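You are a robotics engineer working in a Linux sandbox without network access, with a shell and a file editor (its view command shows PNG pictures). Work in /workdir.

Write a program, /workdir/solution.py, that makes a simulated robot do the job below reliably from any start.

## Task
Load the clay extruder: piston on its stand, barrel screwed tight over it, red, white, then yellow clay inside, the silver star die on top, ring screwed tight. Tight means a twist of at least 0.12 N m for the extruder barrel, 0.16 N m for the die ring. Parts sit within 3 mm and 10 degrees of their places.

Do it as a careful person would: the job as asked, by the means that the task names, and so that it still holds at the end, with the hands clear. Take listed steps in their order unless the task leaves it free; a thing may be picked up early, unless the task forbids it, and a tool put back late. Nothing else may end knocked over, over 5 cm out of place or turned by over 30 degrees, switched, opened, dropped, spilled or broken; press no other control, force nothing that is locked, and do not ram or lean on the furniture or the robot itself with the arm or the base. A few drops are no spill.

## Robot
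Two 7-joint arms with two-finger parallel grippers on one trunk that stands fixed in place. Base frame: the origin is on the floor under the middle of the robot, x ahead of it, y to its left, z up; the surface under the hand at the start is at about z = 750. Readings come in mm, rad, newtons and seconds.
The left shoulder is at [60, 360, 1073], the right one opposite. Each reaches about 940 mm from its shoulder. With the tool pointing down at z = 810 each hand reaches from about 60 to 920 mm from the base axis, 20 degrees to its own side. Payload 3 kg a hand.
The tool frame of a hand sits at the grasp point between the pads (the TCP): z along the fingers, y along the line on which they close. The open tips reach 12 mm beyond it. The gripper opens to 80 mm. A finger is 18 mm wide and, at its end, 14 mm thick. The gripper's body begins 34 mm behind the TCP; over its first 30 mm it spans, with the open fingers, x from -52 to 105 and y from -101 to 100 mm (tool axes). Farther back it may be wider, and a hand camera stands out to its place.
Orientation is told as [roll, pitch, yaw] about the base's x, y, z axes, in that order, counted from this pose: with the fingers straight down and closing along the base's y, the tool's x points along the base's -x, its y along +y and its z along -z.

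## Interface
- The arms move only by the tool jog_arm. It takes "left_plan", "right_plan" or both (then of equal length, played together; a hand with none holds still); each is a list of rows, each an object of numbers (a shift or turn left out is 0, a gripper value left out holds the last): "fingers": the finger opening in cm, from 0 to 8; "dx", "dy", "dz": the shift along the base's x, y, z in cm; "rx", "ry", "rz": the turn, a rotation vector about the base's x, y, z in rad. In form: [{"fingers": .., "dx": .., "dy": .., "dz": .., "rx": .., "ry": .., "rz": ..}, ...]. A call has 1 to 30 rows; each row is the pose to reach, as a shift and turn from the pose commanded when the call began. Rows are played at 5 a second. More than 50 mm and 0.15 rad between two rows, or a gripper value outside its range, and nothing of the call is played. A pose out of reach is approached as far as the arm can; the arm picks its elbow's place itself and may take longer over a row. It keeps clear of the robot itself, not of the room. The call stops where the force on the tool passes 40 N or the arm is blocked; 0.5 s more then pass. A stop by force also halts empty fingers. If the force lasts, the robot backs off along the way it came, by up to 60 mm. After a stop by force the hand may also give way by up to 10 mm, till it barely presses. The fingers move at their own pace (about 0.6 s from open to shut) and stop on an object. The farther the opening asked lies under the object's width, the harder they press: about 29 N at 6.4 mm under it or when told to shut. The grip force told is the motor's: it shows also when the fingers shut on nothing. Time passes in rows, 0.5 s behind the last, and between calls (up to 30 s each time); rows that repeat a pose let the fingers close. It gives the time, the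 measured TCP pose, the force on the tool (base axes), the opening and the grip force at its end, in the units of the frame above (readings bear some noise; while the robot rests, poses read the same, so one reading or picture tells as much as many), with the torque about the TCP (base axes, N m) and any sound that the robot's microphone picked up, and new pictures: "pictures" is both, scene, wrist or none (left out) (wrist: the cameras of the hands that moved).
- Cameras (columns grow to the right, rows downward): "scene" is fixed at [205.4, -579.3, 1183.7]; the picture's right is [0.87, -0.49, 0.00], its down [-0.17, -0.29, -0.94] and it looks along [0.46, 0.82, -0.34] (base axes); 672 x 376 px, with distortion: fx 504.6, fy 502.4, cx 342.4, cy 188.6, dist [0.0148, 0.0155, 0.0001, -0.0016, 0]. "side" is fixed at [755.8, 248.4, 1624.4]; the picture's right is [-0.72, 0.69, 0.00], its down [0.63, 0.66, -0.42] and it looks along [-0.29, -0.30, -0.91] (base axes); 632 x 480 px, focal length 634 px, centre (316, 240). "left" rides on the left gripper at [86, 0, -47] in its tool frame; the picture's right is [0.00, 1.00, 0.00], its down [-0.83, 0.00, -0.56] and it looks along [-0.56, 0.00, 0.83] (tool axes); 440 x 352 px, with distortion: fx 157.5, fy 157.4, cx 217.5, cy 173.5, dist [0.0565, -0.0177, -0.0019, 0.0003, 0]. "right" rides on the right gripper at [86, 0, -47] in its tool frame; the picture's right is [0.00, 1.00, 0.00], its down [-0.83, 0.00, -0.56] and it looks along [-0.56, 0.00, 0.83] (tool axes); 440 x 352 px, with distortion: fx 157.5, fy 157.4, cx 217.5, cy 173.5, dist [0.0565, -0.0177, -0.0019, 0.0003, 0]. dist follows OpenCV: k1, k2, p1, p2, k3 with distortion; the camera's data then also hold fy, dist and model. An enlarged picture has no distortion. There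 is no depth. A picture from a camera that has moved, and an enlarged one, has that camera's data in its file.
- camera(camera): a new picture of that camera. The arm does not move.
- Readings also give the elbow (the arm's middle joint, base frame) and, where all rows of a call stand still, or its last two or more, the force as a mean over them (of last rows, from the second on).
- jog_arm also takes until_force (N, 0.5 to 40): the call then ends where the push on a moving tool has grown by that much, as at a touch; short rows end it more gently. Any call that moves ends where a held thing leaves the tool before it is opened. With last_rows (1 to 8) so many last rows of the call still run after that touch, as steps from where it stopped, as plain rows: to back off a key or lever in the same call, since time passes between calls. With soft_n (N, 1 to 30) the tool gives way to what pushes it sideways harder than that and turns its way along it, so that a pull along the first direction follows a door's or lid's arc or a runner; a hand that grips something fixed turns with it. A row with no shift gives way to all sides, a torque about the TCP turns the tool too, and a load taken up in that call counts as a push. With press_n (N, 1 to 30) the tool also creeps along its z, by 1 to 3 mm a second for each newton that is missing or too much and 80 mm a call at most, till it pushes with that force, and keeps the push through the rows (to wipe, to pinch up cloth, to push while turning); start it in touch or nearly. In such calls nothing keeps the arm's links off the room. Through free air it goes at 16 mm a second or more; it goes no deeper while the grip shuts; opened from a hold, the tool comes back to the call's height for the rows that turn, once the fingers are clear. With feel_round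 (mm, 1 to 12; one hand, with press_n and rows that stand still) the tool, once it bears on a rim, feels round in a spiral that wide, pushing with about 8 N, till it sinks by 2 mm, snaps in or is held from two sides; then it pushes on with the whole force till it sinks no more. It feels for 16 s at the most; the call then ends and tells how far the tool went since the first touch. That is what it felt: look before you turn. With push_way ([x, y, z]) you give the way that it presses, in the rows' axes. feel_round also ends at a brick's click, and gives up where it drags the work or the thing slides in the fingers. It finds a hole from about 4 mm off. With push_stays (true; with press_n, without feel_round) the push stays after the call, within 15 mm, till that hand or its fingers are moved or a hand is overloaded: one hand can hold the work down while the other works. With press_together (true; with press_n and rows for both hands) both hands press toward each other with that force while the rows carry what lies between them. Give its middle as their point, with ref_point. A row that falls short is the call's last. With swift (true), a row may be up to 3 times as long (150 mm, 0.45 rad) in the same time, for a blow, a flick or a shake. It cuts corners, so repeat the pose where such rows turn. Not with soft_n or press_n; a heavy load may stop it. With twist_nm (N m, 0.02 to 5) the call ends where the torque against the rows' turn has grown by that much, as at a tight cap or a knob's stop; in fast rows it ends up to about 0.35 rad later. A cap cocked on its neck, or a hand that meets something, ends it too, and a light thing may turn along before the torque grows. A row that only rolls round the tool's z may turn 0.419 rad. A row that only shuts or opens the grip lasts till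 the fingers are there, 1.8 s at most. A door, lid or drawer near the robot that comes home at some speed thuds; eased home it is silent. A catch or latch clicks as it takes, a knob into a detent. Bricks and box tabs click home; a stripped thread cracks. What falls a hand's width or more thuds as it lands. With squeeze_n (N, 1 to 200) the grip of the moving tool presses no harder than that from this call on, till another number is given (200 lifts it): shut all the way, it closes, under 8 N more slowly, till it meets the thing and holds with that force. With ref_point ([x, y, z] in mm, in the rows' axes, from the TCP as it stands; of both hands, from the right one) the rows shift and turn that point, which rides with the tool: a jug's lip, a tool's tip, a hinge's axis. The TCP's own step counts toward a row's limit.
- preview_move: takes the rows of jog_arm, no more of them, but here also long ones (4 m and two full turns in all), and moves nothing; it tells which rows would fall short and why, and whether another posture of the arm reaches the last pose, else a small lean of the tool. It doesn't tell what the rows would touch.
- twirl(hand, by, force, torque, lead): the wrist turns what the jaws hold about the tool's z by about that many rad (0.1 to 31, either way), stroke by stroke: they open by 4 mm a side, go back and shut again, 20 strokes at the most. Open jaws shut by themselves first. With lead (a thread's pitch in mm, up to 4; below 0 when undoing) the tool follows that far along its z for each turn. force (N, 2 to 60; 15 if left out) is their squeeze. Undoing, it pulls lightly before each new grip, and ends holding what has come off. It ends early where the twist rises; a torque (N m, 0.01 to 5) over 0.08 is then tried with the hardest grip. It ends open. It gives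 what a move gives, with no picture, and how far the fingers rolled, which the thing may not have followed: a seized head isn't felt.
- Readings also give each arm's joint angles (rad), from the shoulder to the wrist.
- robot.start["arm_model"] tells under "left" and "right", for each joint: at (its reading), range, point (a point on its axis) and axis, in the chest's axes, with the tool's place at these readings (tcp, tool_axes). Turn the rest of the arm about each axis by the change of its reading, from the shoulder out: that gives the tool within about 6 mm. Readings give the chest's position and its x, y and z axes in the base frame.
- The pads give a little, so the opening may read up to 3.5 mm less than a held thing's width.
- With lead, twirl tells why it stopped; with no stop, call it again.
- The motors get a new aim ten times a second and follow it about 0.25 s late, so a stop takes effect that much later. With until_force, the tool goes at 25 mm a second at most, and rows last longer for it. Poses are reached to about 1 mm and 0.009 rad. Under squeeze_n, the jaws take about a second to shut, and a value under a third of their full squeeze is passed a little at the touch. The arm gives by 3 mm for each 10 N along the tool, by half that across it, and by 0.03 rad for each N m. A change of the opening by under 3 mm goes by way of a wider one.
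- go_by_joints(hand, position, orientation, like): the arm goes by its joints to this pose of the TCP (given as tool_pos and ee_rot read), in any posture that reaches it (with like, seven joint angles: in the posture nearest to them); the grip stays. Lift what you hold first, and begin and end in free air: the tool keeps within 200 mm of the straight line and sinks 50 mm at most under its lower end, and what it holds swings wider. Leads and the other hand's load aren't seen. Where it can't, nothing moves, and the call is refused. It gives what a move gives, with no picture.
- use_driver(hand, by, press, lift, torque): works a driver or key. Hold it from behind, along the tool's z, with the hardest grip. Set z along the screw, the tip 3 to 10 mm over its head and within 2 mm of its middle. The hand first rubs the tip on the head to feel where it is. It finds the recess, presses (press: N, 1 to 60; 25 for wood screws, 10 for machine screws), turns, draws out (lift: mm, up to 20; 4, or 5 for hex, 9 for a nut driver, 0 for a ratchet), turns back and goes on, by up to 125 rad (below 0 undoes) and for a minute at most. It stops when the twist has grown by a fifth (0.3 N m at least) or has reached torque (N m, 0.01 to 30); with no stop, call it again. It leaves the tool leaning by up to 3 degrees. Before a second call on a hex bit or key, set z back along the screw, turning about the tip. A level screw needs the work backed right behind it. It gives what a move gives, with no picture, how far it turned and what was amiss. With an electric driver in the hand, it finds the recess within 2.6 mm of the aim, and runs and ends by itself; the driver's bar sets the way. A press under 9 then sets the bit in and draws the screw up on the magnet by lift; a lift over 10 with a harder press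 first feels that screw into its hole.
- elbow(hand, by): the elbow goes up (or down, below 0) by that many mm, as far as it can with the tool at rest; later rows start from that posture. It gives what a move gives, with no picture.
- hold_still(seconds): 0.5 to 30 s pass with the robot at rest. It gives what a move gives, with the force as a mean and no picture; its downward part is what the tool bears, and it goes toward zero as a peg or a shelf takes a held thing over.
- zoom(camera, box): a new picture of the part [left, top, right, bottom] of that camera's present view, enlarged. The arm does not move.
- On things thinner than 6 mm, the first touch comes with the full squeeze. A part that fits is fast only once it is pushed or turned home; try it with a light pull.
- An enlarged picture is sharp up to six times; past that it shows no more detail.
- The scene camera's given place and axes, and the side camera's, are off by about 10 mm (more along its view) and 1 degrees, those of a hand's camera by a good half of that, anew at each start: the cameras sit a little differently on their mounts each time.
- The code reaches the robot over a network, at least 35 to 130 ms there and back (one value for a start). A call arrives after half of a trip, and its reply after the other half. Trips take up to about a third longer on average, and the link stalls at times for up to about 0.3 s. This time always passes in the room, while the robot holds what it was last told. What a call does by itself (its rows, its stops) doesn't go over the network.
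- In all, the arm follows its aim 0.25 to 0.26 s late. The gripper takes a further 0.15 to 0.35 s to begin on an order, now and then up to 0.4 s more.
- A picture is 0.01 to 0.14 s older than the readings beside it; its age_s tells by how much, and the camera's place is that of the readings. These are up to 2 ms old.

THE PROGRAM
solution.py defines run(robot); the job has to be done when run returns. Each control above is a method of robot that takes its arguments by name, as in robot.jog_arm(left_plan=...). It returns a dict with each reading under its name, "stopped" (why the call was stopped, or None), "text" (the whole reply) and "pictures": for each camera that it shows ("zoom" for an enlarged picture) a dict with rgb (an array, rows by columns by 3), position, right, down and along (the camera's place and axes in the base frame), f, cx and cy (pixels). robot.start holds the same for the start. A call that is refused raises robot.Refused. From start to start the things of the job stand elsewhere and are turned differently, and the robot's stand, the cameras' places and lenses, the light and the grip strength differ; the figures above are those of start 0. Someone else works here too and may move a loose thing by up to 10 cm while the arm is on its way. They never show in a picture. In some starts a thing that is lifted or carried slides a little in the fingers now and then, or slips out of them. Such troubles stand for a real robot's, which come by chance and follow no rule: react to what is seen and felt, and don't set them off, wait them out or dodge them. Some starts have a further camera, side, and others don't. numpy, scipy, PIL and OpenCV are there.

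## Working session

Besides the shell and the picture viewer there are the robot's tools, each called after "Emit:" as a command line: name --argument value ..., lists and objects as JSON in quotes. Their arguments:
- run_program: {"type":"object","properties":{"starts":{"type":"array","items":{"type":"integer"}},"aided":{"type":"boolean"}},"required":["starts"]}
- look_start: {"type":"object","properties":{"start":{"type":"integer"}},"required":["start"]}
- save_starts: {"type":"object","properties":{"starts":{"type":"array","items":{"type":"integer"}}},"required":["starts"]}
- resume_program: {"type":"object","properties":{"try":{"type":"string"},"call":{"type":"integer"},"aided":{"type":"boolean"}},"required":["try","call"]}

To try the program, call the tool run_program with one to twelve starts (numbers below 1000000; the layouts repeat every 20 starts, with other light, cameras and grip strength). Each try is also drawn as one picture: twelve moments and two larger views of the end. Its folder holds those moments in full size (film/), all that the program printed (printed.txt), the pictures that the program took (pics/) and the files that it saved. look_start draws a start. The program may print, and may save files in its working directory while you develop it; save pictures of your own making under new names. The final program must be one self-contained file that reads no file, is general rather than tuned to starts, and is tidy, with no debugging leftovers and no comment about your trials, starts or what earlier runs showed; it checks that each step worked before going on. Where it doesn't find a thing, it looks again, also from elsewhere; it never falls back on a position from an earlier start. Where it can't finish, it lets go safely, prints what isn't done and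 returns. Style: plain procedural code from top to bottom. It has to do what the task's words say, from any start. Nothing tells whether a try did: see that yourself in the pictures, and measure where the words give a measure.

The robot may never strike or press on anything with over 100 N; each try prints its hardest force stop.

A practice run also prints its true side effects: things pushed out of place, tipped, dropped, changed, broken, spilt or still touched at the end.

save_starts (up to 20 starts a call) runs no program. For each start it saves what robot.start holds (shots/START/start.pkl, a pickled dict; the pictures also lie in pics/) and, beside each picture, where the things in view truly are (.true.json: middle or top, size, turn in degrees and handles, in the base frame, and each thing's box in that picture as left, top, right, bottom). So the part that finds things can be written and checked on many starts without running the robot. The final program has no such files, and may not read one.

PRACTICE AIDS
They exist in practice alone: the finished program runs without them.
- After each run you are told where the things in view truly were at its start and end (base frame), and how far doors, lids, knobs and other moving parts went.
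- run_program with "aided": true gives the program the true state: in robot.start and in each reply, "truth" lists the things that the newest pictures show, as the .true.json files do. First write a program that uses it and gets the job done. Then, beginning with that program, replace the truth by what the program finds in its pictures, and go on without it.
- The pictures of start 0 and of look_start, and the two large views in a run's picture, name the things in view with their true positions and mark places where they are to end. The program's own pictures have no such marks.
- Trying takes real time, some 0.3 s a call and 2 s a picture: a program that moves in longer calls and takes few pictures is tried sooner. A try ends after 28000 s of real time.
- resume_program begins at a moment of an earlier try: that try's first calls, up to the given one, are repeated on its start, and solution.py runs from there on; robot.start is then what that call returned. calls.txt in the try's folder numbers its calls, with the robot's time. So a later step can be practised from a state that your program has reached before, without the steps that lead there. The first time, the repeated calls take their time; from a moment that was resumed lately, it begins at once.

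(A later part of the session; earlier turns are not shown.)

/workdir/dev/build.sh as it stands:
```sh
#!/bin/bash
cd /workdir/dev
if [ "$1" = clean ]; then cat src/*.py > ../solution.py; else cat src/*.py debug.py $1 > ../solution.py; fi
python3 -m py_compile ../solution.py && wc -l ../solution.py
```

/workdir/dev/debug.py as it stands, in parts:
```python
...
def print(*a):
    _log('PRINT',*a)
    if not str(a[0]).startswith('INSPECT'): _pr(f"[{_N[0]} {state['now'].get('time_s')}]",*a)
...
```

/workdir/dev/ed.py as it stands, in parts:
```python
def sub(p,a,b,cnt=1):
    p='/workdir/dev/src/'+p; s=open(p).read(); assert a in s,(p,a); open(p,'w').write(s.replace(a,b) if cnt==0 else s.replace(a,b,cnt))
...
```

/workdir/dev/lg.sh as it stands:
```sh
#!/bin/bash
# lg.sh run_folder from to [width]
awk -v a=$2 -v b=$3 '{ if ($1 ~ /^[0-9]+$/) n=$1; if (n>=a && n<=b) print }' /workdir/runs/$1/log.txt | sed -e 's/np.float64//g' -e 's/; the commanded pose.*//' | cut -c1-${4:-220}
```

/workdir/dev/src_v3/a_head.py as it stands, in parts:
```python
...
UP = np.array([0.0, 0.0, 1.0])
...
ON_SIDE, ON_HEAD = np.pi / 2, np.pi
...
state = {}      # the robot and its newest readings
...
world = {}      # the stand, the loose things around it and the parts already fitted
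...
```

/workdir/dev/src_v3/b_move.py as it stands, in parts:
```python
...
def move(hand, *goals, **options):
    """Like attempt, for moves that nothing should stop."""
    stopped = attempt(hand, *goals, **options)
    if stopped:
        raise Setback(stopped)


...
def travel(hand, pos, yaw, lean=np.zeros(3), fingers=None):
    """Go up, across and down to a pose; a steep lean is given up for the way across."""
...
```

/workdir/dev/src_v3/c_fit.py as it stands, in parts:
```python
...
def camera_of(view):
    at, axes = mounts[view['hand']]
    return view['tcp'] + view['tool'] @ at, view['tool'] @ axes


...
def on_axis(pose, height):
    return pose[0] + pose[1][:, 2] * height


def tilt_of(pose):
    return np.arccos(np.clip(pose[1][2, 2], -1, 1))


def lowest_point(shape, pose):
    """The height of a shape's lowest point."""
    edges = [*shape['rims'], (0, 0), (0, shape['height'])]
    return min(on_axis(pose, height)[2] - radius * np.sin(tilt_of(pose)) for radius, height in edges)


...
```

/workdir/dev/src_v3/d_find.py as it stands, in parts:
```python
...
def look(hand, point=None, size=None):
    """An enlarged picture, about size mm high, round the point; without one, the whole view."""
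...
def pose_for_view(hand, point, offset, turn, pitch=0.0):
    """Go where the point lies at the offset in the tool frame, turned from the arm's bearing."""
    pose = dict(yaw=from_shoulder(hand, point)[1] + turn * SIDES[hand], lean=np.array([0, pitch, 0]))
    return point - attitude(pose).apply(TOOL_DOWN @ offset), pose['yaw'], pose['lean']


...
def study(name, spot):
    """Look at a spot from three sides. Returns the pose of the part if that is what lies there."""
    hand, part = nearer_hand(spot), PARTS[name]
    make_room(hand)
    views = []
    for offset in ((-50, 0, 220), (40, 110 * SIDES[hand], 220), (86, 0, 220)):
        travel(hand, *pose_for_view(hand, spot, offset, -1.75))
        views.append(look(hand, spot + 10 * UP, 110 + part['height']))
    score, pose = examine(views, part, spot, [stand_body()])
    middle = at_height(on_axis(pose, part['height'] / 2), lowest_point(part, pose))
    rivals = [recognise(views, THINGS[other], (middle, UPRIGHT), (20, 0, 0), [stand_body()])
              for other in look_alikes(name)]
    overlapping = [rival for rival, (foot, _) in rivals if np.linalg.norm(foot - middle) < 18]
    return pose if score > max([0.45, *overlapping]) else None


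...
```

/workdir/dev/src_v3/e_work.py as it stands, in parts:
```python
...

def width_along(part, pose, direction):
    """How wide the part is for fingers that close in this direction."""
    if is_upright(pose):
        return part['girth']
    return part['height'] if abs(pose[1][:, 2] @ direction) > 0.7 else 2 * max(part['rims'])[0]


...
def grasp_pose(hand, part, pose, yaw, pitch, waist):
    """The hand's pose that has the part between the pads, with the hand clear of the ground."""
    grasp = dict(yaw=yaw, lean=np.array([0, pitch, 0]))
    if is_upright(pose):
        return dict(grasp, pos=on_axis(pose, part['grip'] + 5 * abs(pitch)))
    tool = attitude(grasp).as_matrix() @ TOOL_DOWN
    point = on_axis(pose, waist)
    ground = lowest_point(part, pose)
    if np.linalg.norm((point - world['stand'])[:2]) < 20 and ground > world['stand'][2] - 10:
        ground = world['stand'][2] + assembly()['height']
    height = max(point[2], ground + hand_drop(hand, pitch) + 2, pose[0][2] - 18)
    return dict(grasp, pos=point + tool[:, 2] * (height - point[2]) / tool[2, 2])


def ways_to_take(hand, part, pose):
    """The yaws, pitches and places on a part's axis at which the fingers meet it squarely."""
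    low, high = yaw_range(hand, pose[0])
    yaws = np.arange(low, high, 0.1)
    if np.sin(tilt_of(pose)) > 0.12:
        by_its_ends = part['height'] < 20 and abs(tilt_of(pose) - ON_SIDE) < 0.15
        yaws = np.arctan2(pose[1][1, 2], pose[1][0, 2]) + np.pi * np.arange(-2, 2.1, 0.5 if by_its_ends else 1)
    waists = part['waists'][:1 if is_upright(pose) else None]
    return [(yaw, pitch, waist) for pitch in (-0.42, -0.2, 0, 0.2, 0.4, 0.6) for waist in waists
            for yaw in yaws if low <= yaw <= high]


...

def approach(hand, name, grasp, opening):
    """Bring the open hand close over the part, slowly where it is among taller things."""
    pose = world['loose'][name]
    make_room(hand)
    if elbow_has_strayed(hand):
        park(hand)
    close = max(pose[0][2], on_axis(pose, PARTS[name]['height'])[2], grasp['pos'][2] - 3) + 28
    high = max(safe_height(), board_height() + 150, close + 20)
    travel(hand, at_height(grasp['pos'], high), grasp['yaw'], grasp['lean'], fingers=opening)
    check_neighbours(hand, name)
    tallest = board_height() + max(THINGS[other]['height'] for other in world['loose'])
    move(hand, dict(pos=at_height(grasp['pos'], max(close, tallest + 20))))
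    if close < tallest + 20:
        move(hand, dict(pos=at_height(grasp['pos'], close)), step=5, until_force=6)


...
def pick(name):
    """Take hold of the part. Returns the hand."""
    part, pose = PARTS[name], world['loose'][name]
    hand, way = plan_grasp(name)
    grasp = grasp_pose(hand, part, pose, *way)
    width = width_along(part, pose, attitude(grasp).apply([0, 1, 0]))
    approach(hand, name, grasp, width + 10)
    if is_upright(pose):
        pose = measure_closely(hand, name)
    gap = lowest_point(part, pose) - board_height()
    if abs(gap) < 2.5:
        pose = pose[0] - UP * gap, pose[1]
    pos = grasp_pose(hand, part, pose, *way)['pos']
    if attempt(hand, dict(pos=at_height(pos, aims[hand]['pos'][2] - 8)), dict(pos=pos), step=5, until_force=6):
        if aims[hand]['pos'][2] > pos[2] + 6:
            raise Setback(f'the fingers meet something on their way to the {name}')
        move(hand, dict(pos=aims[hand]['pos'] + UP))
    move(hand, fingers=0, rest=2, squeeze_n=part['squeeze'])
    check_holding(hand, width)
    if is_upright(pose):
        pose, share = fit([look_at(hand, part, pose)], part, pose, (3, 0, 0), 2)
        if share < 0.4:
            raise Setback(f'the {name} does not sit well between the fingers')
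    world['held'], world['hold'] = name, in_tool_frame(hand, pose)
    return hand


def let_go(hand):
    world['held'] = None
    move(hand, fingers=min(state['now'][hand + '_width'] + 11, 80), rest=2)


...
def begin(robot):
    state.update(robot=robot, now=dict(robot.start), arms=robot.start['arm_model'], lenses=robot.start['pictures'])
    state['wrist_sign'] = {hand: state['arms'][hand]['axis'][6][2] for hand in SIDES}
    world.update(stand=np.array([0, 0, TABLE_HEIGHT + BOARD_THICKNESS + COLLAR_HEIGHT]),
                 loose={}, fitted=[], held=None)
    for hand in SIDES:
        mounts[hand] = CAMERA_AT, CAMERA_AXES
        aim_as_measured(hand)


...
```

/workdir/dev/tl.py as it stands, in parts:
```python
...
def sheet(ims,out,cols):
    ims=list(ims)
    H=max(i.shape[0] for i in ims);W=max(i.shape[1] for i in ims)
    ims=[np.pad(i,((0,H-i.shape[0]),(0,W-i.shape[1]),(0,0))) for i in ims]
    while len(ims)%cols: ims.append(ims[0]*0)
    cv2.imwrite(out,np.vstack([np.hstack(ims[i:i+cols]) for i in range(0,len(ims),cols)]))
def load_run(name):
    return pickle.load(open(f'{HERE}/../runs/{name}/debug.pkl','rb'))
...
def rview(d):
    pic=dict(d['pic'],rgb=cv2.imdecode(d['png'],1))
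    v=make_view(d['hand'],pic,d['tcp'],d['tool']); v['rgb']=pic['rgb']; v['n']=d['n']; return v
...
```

```bash
cd /workdir/dev; ./lg.sh 025_start21 150 160 210 | grep -v "recognise<study"; echo ...; ./lg.sh 025_start21 296 335 210 | grep -E "STUDY|TRUTH|pick|PRINT|set_down|let_go"; echo; ./lg.sh 025_start29 190 316 210 | grep -E "STUDY|TRUTH|pick |PRINT|set_down|let_go" | cut -c1-170
```

```text
151 295.9 travel<study<study R 6   pos [495.1, -100.2, 978.4] rot [0.0, -0.002, 2.253] F [-0.72, -0.34, -0.08] M [0.02, -0.01, 0.03] w 31.6 0.1 j [0.4, 0.0, 0.1, 2.3, 0.0, 0.8, -1.7] 
153 297.7 travel<study<study R 5   pos [548.5, 1.8, 978.6] rot [0.0, -0.002, 2.253] F [0.3, 0.83, 0.18] M [0.01, 0.0, -0.01] w 31.6 0.1 j [0.5, 0.3, 0.1, 2.0, -0.0, 0.9, -1.6] 
     examine [150, 152, 154] at [605.63 -60.15 758.84] axis [-0.  0.  1.] q 0.8
     STUDY piston [604. -61. 759.] -> (array([605.6, -60.2, 765.8]), array([-0.,  0.,  1.]))
     identify {'barrel': ([597.0, 83.7, 758.6], 1.0), 'red clay': ([657.8, -123.0, 758.6], 1.0), 'white clay': ([591.9, -123.0, 758.6], 1.0), 'yellow clay': ([605.8, 13.8, 758.6], 1.0), 'star die': ([677.7, -17
155 308.3 travel<approach<pick R 10 3.18  pos [606.7, -58.6, 909.5] rot [0.0, -0.004, 1.176] F [0.49, -0.34, -0.14] M [0.0, -0.01, 0.0] w 31.6 0.0 j [0.5, 0.4, -0.0, 1.9, 0.0, 0.8, -0.7] 
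     fit [156] recognise<check_neighbours<approach at [ 658.13 -124.3   758.58] d [ 0.36 -1.3  -0.  ] tilt [-0.  0.] q 0.99
     fit [156] recognise<check_neighbours<approach at [ 592.09 -124.15  758.58] d [ 0.2  -1.17 -0.  ] tilt [-0. -0.] q 1.0
     fit [156] recognise<check_neighbours<approach at [606.58  14.57 758.58] d [ 0.73  0.77 -0.  ] tilt [-0.  0.] q 1.0
157 310.0 approach<pick<_run0 R 5   pos [606.0, -58.5, 858.1] rot [0.0, -0.004, 1.176] F [-0.1, -0.1, -0.4] M [-0.06, 0.02, 0.0] w 31.6 0.2 j [0.6, 0.5, -0.1, 1.9, 0.0, 0.7, -0.7] 
158 313.2 approach<pick<_run0 R 13  {'until_force': 6} pos [607.1, -56.5, 802.2] rot [0.0, -0.004, 1.176] F [0.1, 0.4, -0.7] M [0.02, 0.02, 0.02] w 31.6 0.0 j [0.6, 0.6, -0.0, 1.9, 0.1, 0.6, -0.7] 
     fit [159] recognise<measure_closely<pick at [603.77 -68.22 752.92] d [-1.86 -8.07 -5.92] tilt [-0.  0.] q 0.15
     fit [159] recognise<measure_closely<pick at [602.05 -72.17 758.84] d [ -3.58 -12.02  -0.  ] tilt [-0.  0.] q 0.15
     fit [159] recognise<measure_closely<pick at [601.57 -72.25 772.84] d [ -4.06 -12.1    0.  ] tilt [-0.  0.] q 0.15
160 camera {'camera': 'side'} taken
TRUTH [('piston', [618.0, -88.0, 766.0])]
...
     STUDY ring [ 718. -191.  759.] -> (array([ 710.6, -177.5,  776.9]), array([-0.43,  0.9 ,  0.01]))
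299 597.9 travel<approach<pick R 15 2.4  pos [711.9, -177.6, 909.3] rot [0.002, -0.201, 0.445] F [0.29, -0.24, 0.24] M [-0.01, 0.0, 0.0] w 23.7 0.0 j [0.5, 0.5, -0.3, 1.9, 0.3, 0.6, -0.4] 
301 599.6 approach<pick<_run0 R 5   pos [711.9, -176.7, 857.8] rot [0.002, -0.201, 0.447] F [-0.1, -0.3, 0.6] M [-0.01, 0.0, -0.01] w 23.7 0.0 j [0.5, 0.6, -0.2, 1.9, 0.3, 0.5, -0.4] 
302 602.6 approach<pick<_run0 R 12  {'until_force': 6} pos [710.2, -178.2, 804.8] rot [0.002, -0.201, 0.447] F [1.0, 0.3, 1.0] M [0.0, 0.03, -0.02] w 23.7 0.1 j [0.5, 0.7, -0.2, 1.8, 0.4, 0.4, -0.4] 
303 604.8 pick<_run0 R 8  {'until_force': 6} pos [710.2, -178.1, 776.6] rot [0.002, -0.201, 0.445] F [0.6, 0.7, 0.1] M [0.02, 0.01, -0.02] w 23.7 0.0 j [0.5, 0.8, -0.2, 1.8, 0.4, 0.4, -0.5] 
304 606.2 pick<_run0 R 2 0.0 {'squeeze_n': 200} pos [710.6, -177.6, 779.5] rot [0.002, -0.201, 0.445] F [-1.66, 0.46, 3.79] M [-0.01, 0.06, -0.03] w 4.3 40.9 j [0.5, 0.8, -0.2, 1.8, 0.4, 0.4, -0.5] 
305 608.0 let_go<empty_hands<_run0 R 2 1.53  pos [710.6, -177.9, 779.5] rot [0.002, -0.201, 0.445] F [0.02, 0.08, 0.23] M [0.03, 0.01, -0.02] w 15.0 0.1 j [0.5, 0.8, -0.2, 1.8, 0.4, 0.4, -0.5] 
TRUTH [('die ring', [715.0, -181.0, 777.0])]
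     STUDY ring [744.  -0. 759.] -> None
     STUDY ring [744. -58. 759.] -> None
     STUDY ring [597.  84. 759.] -> None

191 385.8 travel<set_down<_run0 L 25   pos [655.6, 151.0, 797.5] rot [0.002, 0.949, 1.168] F [0.8, -0.3, -0.1] M [0.01, 0.0, 0.02] w 34.7 31.8 j [0.1, 0.9, 0.0, 1.6, 0.9,
192 387.7 set_down<_run0 L 6  {'until_force': 4} pos [655.1, 152.4, 784.0] rot [0.0, 0.949, 1.168] F [0.2, -0.3, 0.1] M [-0.01, 0.0, -0.02] w 34.7 32.5 j [0.1, 0.9, 0.0, 
193 389.0 let_go<set_down<_run0 L 2 4.57  pos [655.1, 152.4, 784.0] rot [0.0, 0.949, 1.168] F [0.11, -0.06, 0.34] M [-0.03, -0.01, -0.03] w 46.3 0.0 j [0.1, 0.9, 0.0, 1.6
194 390.6 set_down<_run0 L 5   pos [655.2, 153.9, 895.6] rot [0.002, 0.948, 1.168] F [1.2, 0.5, 0.5] M [-0.01, 0.0, 0.03] w 46.3 0.0 j [0.1, 0.7, 0.0, 1.7, 0.9, 1.3, 0.8]
TRUTH [('die ring', [654.0, 148.0, 777.0])]
     STUDY ring [622. 112. 758.] -> None
     STUDY ring [658. 148. 758.] -> (array([654.2, 148.1, 776.3]), array([-0.41, -0.91,  0.  ]))
216 440.1 travel<approach<pick L 30 4.55  pos [652.6, 146.8, 907.3] rot [0.003, 0.595, 1.161] F [0.1, -0.3, -0.3] M [0.03, -0.01, -0.03] w 46.3 0.1 j [0.5, 0.5, -0.3, 1.8
217 441.1 travel<approach<pick L 2 4.55  pos [652.0, 147.8, 906.9] rot [0.003, 0.595, 1.161] F [0.1, -0.9, 0.5] M [0.0, 0.0, -0.01] w 46.3 0.1 j [0.5, 0.5, -0.3, 1.8, 0.8
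223 456.0 travel<set_down<_run0 L 28   pos [655.9, 184.6, 792.7] rot [0.0, 0.599, 0.016] F [0.2, -0.2, -0.1] M [0.0, -0.02, -0.01] w 35.1 32.7 j [0.4, 1.0, -0.2, 1.3, 0.3
224 457.9 set_down<_run0 L 7  {'until_force': 4} pos [654.5, 184.2, 777.0] rot [0.0, 0.599, 0.016] F [0.7, 0.5, 0.0] M [0.05, 0.0, 0.01] w 35.1 32.0 j [0.4, 1.0, -0.2, 1.
225 459.1 let_go<set_down<_run0 L 2 4.61  pos [654.5, 184.2, 777.0] rot [0.0, 0.599, 0.016] F [0.18, 0.33, 0.0] M [-0.01, -0.01, -0.01] w 45.9 0.4 j [0.4, 1.0, -0.2, 1.3,
226 460.7 set_down<_run0 L 5   pos [655.9, 183.7, 896.0] rot [0.0, 0.599, 0.016] F [-0.2, 0.2, 1.2] M [0.0, 0.04, 0.03] w 45.9 0.1 j [0.4, 0.8, -0.2, 1.3, 0.3, 1.7, 0.1] 
TRUTH [('die ring', [654.0, 191.0, 777.0])]
     STUDY ring [622. 112. 758.] -> None
     STUDY ring [656. 196. 758.] -> (array([653.8, 190.2, 776.4]), array([-1.  , -0.  ,  0.01]))
248 503.2 travel<approach<pick L 7 2.4  pos [654.0, 191.2, 908.8] rot [0.002, -0.197, -1.567] F [0.34, 0.24, -0.49] M [-0.04, 0.02, 0.02] w 24.0 0.1 j [0.5, 0.4, -0.3, 2.
254 518.5 travel<set_down<_run0 L 30   pos [655.0, 151.9, 909.5] rot [-0.005, 0.613, 1.157] F [0.4, 0.3, -0.4] M [-0.05, -0.02, -0.01] w 13.1 31.9 j [0.7, 0.6, -0.6, 1.8,
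255 520.7 travel<set_down<_run0 L 8   pos [655.3, 152.0, 792.1] rot [-0.004, 0.855, 1.162] F [-1.1, 0.0, 0.1] M [0.02, -0.01, 0.0] w 12.7 32.1 j [0.5, 0.9, -0.5, 1.6, 1.2
256 522.6 set_down<_run0 L 7  {'until_force': 4} pos [655.6, 151.3, 776.4] rot [-0.002, 0.855, 1.164] F [-0.6, 0.5, 0.1] M [-0.01, 0.02, -0.02] w 12.7 32.4 j [0.5, 0.9, -
257 524.0 let_go<set_down<_run0 L 2 2.37  pos [655.9, 151.4, 776.8] rot [-0.004, 0.855, 1.162] F [0.2, -0.06, -0.18] M [0.02, 0.0, 0.01] w 23.7 0.0 j [0.5, 0.9, -0.5, 1.6
258 525.5 set_down<_run0 L 5   pos [654.7, 152.5, 896.2] rot [-0.005, 0.853, 1.159] F [-0.1, 0.2, 0.7] M [-0.02, 0.01, -0.03] w 23.7 0.1 j [0.6, 0.7, -0.5, 1.7, 1.1, 1.5,
TRUTH [('die ring', [655.0, 151.0, 777.0])]
     STUDY ring [622. 113. 758.] -> None
     STUDY ring [656. 152. 758.] -> (array([655.3, 150.6, 777.1]), array([ 0.93, -0.36, -0.01]))
281 576.7 travel<approach<pick L 17 4.55  pos [658.1, 151.7, 907.7] rot [-0.002, -0.417, 2.779] F [-0.3, 0.41, 0.05] M [0.0, -0.01, -0.01] w 45.8 0.1 j [0.1, 0.7, 0.4, 1.
287 592.1 travel<set_down<_run0 L 30   pos [655.2, 162.3, 908.9] rot [0.0, -0.003, -0.193] F [0.0, 0.5, 0.5] M [-0.03, 0.0, 0.01] w 34.8 31.9 j [0.4, 0.4, -0.1, 1.9, 0.1,
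288 596.9 travel<set_down<_run0 L 21   pos [654.6, 168.4, 791.9] rot [0.001, 0.702, 1.185] F [0.1, -0.5, -0.1] M [-0.01, -0.02, -0.03] w 34.8 31.9 j [0.2, 0.8, -0.1, 1.7,
289 598.6 set_down<_run0 L 6  {'until_force': 4} pos [654.9, 167.9, 776.8] rot [0.002, 0.701, 1.194] F [-0.1, -0.3, -0.3] M [-0.01, -0.03, -0.02] w 34.8 32.3 j [0.2, 0.8,
290 600.0 let_go<set_down<_run0 L 2 4.58  pos [655.0, 167.9, 776.8] rot [0.002, 0.701, 1.194] F [-0.04, 0.05, 0.15] M [-0.02, -0.01, -0.02] w 45.5 0.1 j [0.2, 0.8, -0.1, 
291 601.5 set_down<_run0 L 5   pos [655.5, 167.0, 895.4] rot [0.004, 0.7, 1.194] F [-0.5, -0.1, 0.5] M [-0.01, 0.02, 0.0] w 45.5 0.1 j [0.2, 0.6, -0.1, 1.8, 0.8, 1.2, 0.9
TRUTH [('die ring', [656.0, 171.0, 766.0])]
     STUDY ring [656. 171. 758.] -> (array([656.5, 170.5, 765.5]), array([-0.,  0.,  1.]))
307 636.8 travel<approach<pick L 9 4.54  pos [656.8, 169.4, 908.1] rot [-0.002, -0.002, -3.005] F [0.1, 0.19, -0.3] M [0.01, -0.03, 0.0] w 45.5 0.0 j [0.3, 0.4, -0.0, 1.9
     fit [311] recognise<measure_closely<pick at [656.25 170.87 758.3 ] d [-0.26  0.33 -0.24] tilt [-0.  0.] q 0.87
     fit [311] recognise<measure_closely<pick at [659.33 171.25 758.54] d [2.82 0.72 0.  ] tilt [-0.  0.] q 0.43
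     fit [311] recognise<measure_closely<pick at [658.62 170.72 772.54] d [ 2.11  0.18 -0.  ] tilt [0. 0.] q 0.45
315 646.7 let_go<_run0 L 2 4.54  pos [656.5, 170.1, 772.8] rot [-0.002, -0.002, -3.004] F [0.09, 0.14, -0.17] M [0.0, 0.01, 0.03] w 45.3 0.1 j [0.3, 0.7, -0.0, 1.9, 0.0, 
PRINT ring [178, 90, 90, 91, 0, 'OK']
```

```bash
cd /workdir/dev; grep -A3 "^253 " ../runs/025_start23/log.txt | cut -c150-700 | head -3; grep -E "^(25[1-4]) " ../runs/025_start23/calls.txt | cut -c1-300; ls ../runs/025_start23/film | head -20; python3 - <<'E'
import cv2,numpy as np
a=cv2.imread('/workdir/start0/pics/000_scene.png'); b=cv2.imread('/workdir/start0/pics/000_side.png')
print(a.shape,b.shape)
H=max(a.shape[0],b.shape[0]); 
cv2.imwrite('/workdir/view/v.png',np.hstack([np.pad(i,((0,H-i.shape[0]),(0,0),(0,0))) for i in (a,b)]))
E
```

```text
 0.9, -0.1, 1.0, 0.1, 1.3, -1.8] stopped in row 11 (left hand): the force on the tool passed its limit at 40 N (the readings are from after the left hand out of reach, approached as far as the arm can: row 11 (row 11: the arm is stretched; short by 18.0 mm and 0.017 rad)


251 514.4 s jog_arm
252 514.5 s zoom
253 524.5 s jog_arm
254 524.5 s camera
00_0s.png
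01_28s.png
02_67s.png
03_104s.png
04_132s.png
05_193s.png
06_248s.png
07_363s.png
08_467s.png
09_588s.png
10_812s.png
11_894s.png
(376, 672, 3) (480, 632, 3)
```

View /workdir/view/v.png

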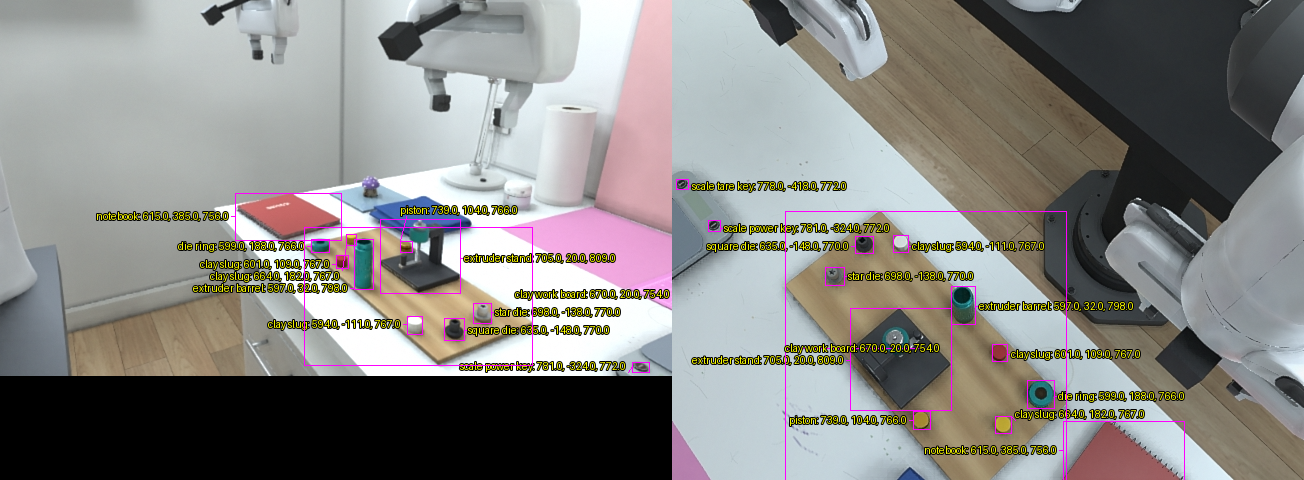

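```bash
cd /workdir; python3 - <<'E'
import cv2,numpy as np,glob
fs=sorted(glob.glob('runs/025_start23/film/*.png'))
ims=[cv2.imread(f) for f in fs]
print([i.shape for i in ims][:2])
ims=[cv2.resize(ims[i],(640,int(640*ims[i].shape[0]/ims[i].shape[1]))) for i in (0,7,8,11)]
cv2.imwrite('view/v.png',np.vstack([np.hstack(ims[:2]),np.hstack(ims[2:])]))
E
ls runs/025_start23/; ls shots | head -30
```

```text
[(400, 640, 3), (400, 640, 3)]
calls.txt
debug.pkl
film
film.png
log.txt
pics
printed.txt
solution.py
0
1
10
11
12
13
14
15
16
17
18
19
2
3
4
5
6
7
8
9
```

View /workdir/view/v.png

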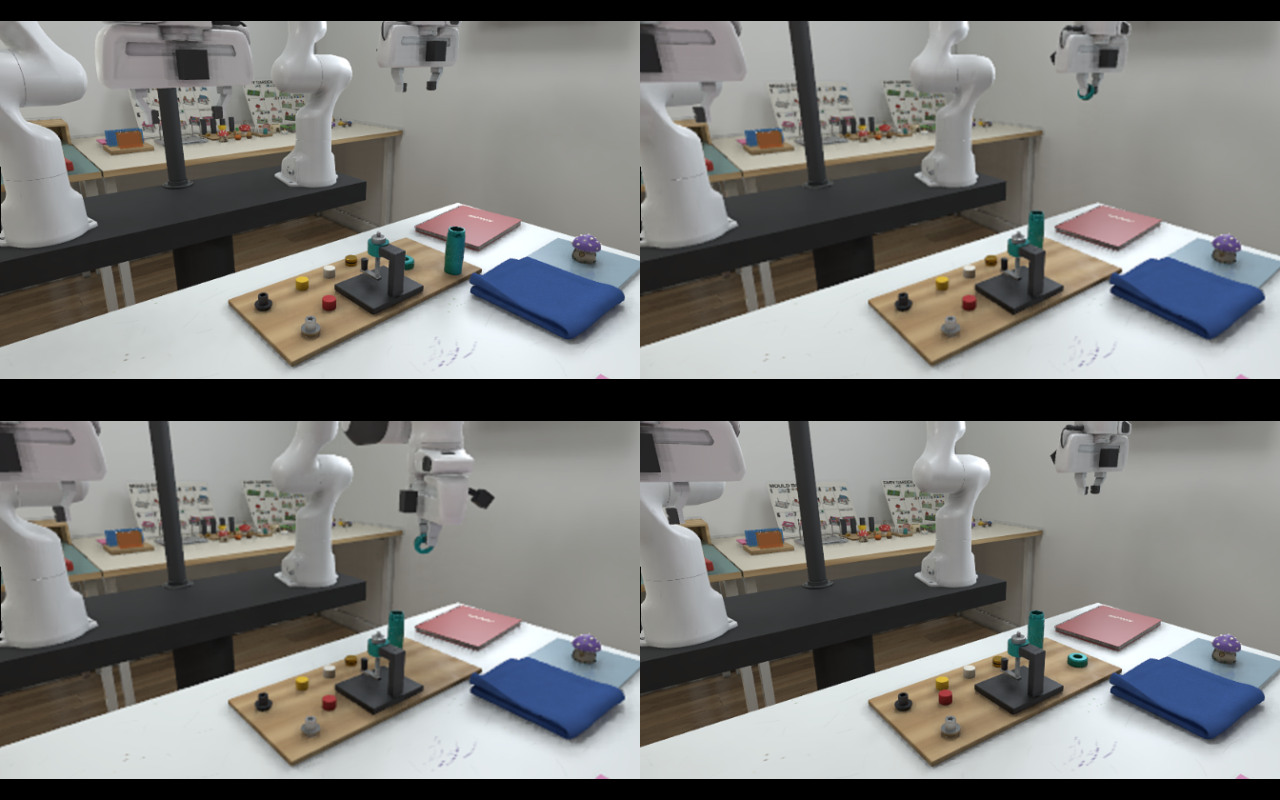

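```bash
cd /workdir/dev; cat > y.py <<'E'

def _run0(robot):
    begin(robot)
    for hand,y in (('left',330),('right',-150)):
        move(hand,dict(pos=np.array([520.,y,1180.]),yaw=0.15*(hand=='right'),lean=np.array([0,-0.85,0])))
        look(hand)
E
./build.sh y.py
```

```text
1272 ../solution.py
```

Emit:
run_program --starts '[23]' --aided true

```text
start 23: the program ran to its end; ended at 6 s after 4 calls; force stops 0; side effects: none; picture: runs/026_start23/film.png
truly, at the start (base frame, mm): piston middle [606.0, 47.0, 766.0], turned 68.0 degrees; clay slug middle [694.0, -71.0, 767.0], turned -12.0 degrees; clay slug middle [617.0, -11.0, 767.0], turned -164.0 degrees; clay slug middle [622.0, -70.0, 767.0], turned 131.0 degrees; star die middle [727.0, -128.0, 770.0], turned -158.0 degrees; extruder barrel middle [734.0, 170.0, 798.0], turned 36.0 degrees; die ring middle [668.0, 118.0, 766.0], turned 73.0 degrees; square die middle [635.0, -148.0, 770.0], turned -90.0 degrees; notebook middle [615.0, 385.0, 756.0], turned 7.0 degrees; extruder stand middle [705.0, 20.0, 809.0], turned -90.0 degrees; clay work board middle [670.0, 20.0, 754.0], turned -90.0 degrees; scale power key middle [781.0, -324.0, 772.0], slid to -0.0 (shut 0.0, open 2.0); scale tare key middle [778.0, -418.0, 772.0], slid to -0.0 (shut 0.0, open 2.0); unbaked clay toadstool middle [850.0, 400.0, 782.0], turned -70.0 degrees
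truly, at the end (base frame, mm): piston middle [606.0, 47.0, 766.0], turned 68.0 degrees; clay slug middle [694.0, -71.0, 767.0], turned -12.0 degrees; clay slug middle [617.0, -11.0, 767.0], turned -164.0 degrees; clay slug middle [622.0, -70.0, 767.0], turned 131.0 degrees; star die middle [727.0, -128.0, 770.0], turned -158.0 degrees; extruder barrel middle [734.0, 170.0, 798.0], turned 36.0 degrees; die ring middle [668.0, 118.0, 766.0], turned 73.0 degrees; square die middle [635.0, -148.0, 770.0], turned -90.0 degrees; notebook middle [615.0, 385.0, 756.0], turned 7.0 degrees
truly, parts that move: scale power key slides from 0 (shut) to 2 (open) mm: -0 at the start, -0 to -0 on the way, -0 at the end; scale tare key slides from 0 (shut) to 2 (open) mm: -0 at the start, -0 to -0 on the way, -0 at the end
```

```bash
cd /workdir/dev; python3 - <<'E'
from tl import *
D=load_run('026_start23'); ims=[]
for d in D['views']:
    v=rview(d); print(v['rgb'].shape,v['f'],v['centre'],camera_of(v)[0]); ims.append(cv2.resize(v['rgb'][::-1,::-1,::-1] if 0 else v['rgb'][:,:,::-1],None,fx=1.6,fy=1.6,interpolation=cv2.INTER_CUBIC))
sheet(ims,'/workdir/view/v.png',2)
E
```

```text
(351, 440, 3) 155.4 [216.9 169.8] [ 427.4   330.68 1146.95]
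(351, 440, 3) 155.4 [216.9 169.8] [ 428.77 -164.   1146.77]
```

View /workdir/view/v.png

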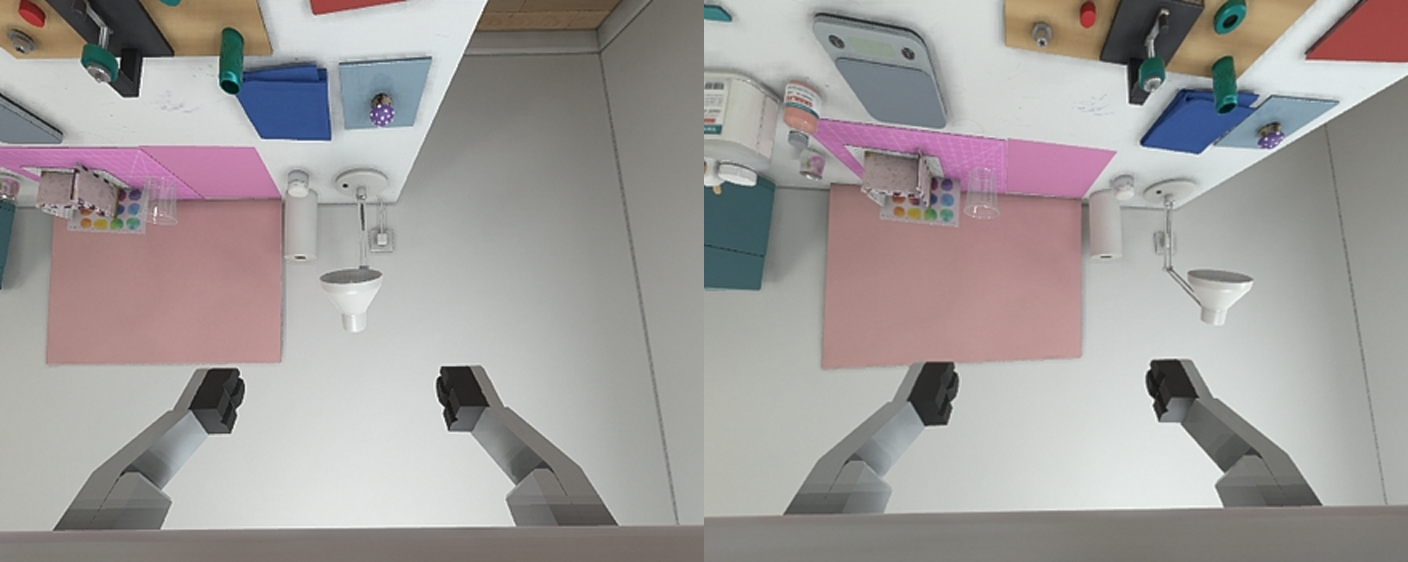

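```bash
cd /workdir/dev; python3 - <<'E'
from tl import *
D=load_run('026_start23'); vs=[rview(d) for d in D['views']]
def tri(px):
    A=np.zeros((3,3));b=np.zeros(3)
    for v,p in zip(vs,px):
        e,ax=camera_of(v); r=ax@np.r_[(np.array(p)/1.6-v['centre'])/v['f'],1]; r/=np.linalg.norm(r)
        P=np.eye(3)-np.outer(r,r); A+=P; b+=P@e
    return np.linalg.solve(A,b)
c=tri([(351,276),(1220-704,277)]); print('shade mouth',c,'top',tri([(354,330),(1213-704,323)]),'r',31/1.6/155*np.linalg.norm(c-camera_of(vs[0])[0]))
E
```

```text
shade mouth [ 969.91  337.38 1082.72] top [1011.48  344.61 1199.99] r 68.29282873931442
```

```bash
cd /workdir/dev; python3 - <<'E'
from ed import *
sub('d_find.py','''    """Look at a spot from three sides. Returns the pose of the part if that is what lies there."""''','''    """Look at a spot from three sides, never from behind the parts' area. Returns the part's pose if it is there."""''')
sub('d_find.py','''        travel(hand, *pose_for_view(hand, spot, offset, -1.75))
        views.append(look(hand, spot + 10 * UP''','''        pos, yaw, lean = pose_for_view(hand, spot, offset, -1.75)
        pos[0] = min(pos[0], world['area'][1][0])
        travel(hand, pos, yaw, lean)
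        views.append(look(hand, spot + 10 * UP''')
sub('e_work.py','''    point = on_axis(pose, waist)
    ground = lowest_point(part, pose)
''','''    point, ground = on_axis(pose, waist), lowest_point(part, pose)
    if by_its_ends(pose, tool[:, 1]):
        # Near the rim, since the middle may be hollow.
        point = point - tool[:, 2] * (part['girth'] / 2 - 7)
''')
sub('e_work.py','''def width_along(part, pose, direction):''','''def by_its_ends(pose, direction):
    return abs(pose[1][:, 2] @ direction) > 0.7


def width_along(part, pose, direction):''')
sub('e_work.py',"return part['height'] if abs(pose[1][:, 2] @ direction) > 0.7 else","return part['height'] if by_its_ends(pose, direction) else")
sub('e_work.py','''        by_its_ends = part['height'] < 20 and abs(tilt_of(pose) - ON_SIDE) < 0.15
        yaws = np.arctan2(pose[1][1, 2], pose[1][0, 2]) + np.pi * np.arange(-2, 2.1, 0.5 if by_its_ends else 1)''','''        either_way = part['height'] < 20 and abs(tilt_of(pose) - ON_SIDE) < 0.15
        yaws = np.arctan2(pose[1][1, 2], pose[1][0, 2]) + np.pi * np.arange(-2, 2.1, 0.5 if either_way else 1)''')
sub('e_work.py','''def approach(hand, name, grasp, opening):''','''def approach(hand, name, grasp):''')
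sub('e_work.py',"grasp['lean'], fingers=opening)","grasp['lean'], fingers=world['opening'])")
sub('e_work.py',"    approach(hand, name, grasp, width + 10)\n","    world['opening'] = width + 10\n    approach(hand, name, grasp)\n")
sub('e_work.py',"move(hand, fingers=min(state['now'][hand + '_width'] + 11, 80), rest=2)","move(hand, fingers=np.clip(state['now'][hand + '_width'] + 11, world['opening'], 80), rest=2)")
sub('e_work.py',"loose={}, fitted=[], held=None)","loose={}, fitted=[], held=None, opening=0)")
E
./build.sh
```

```text
1275 ../solution.py
```

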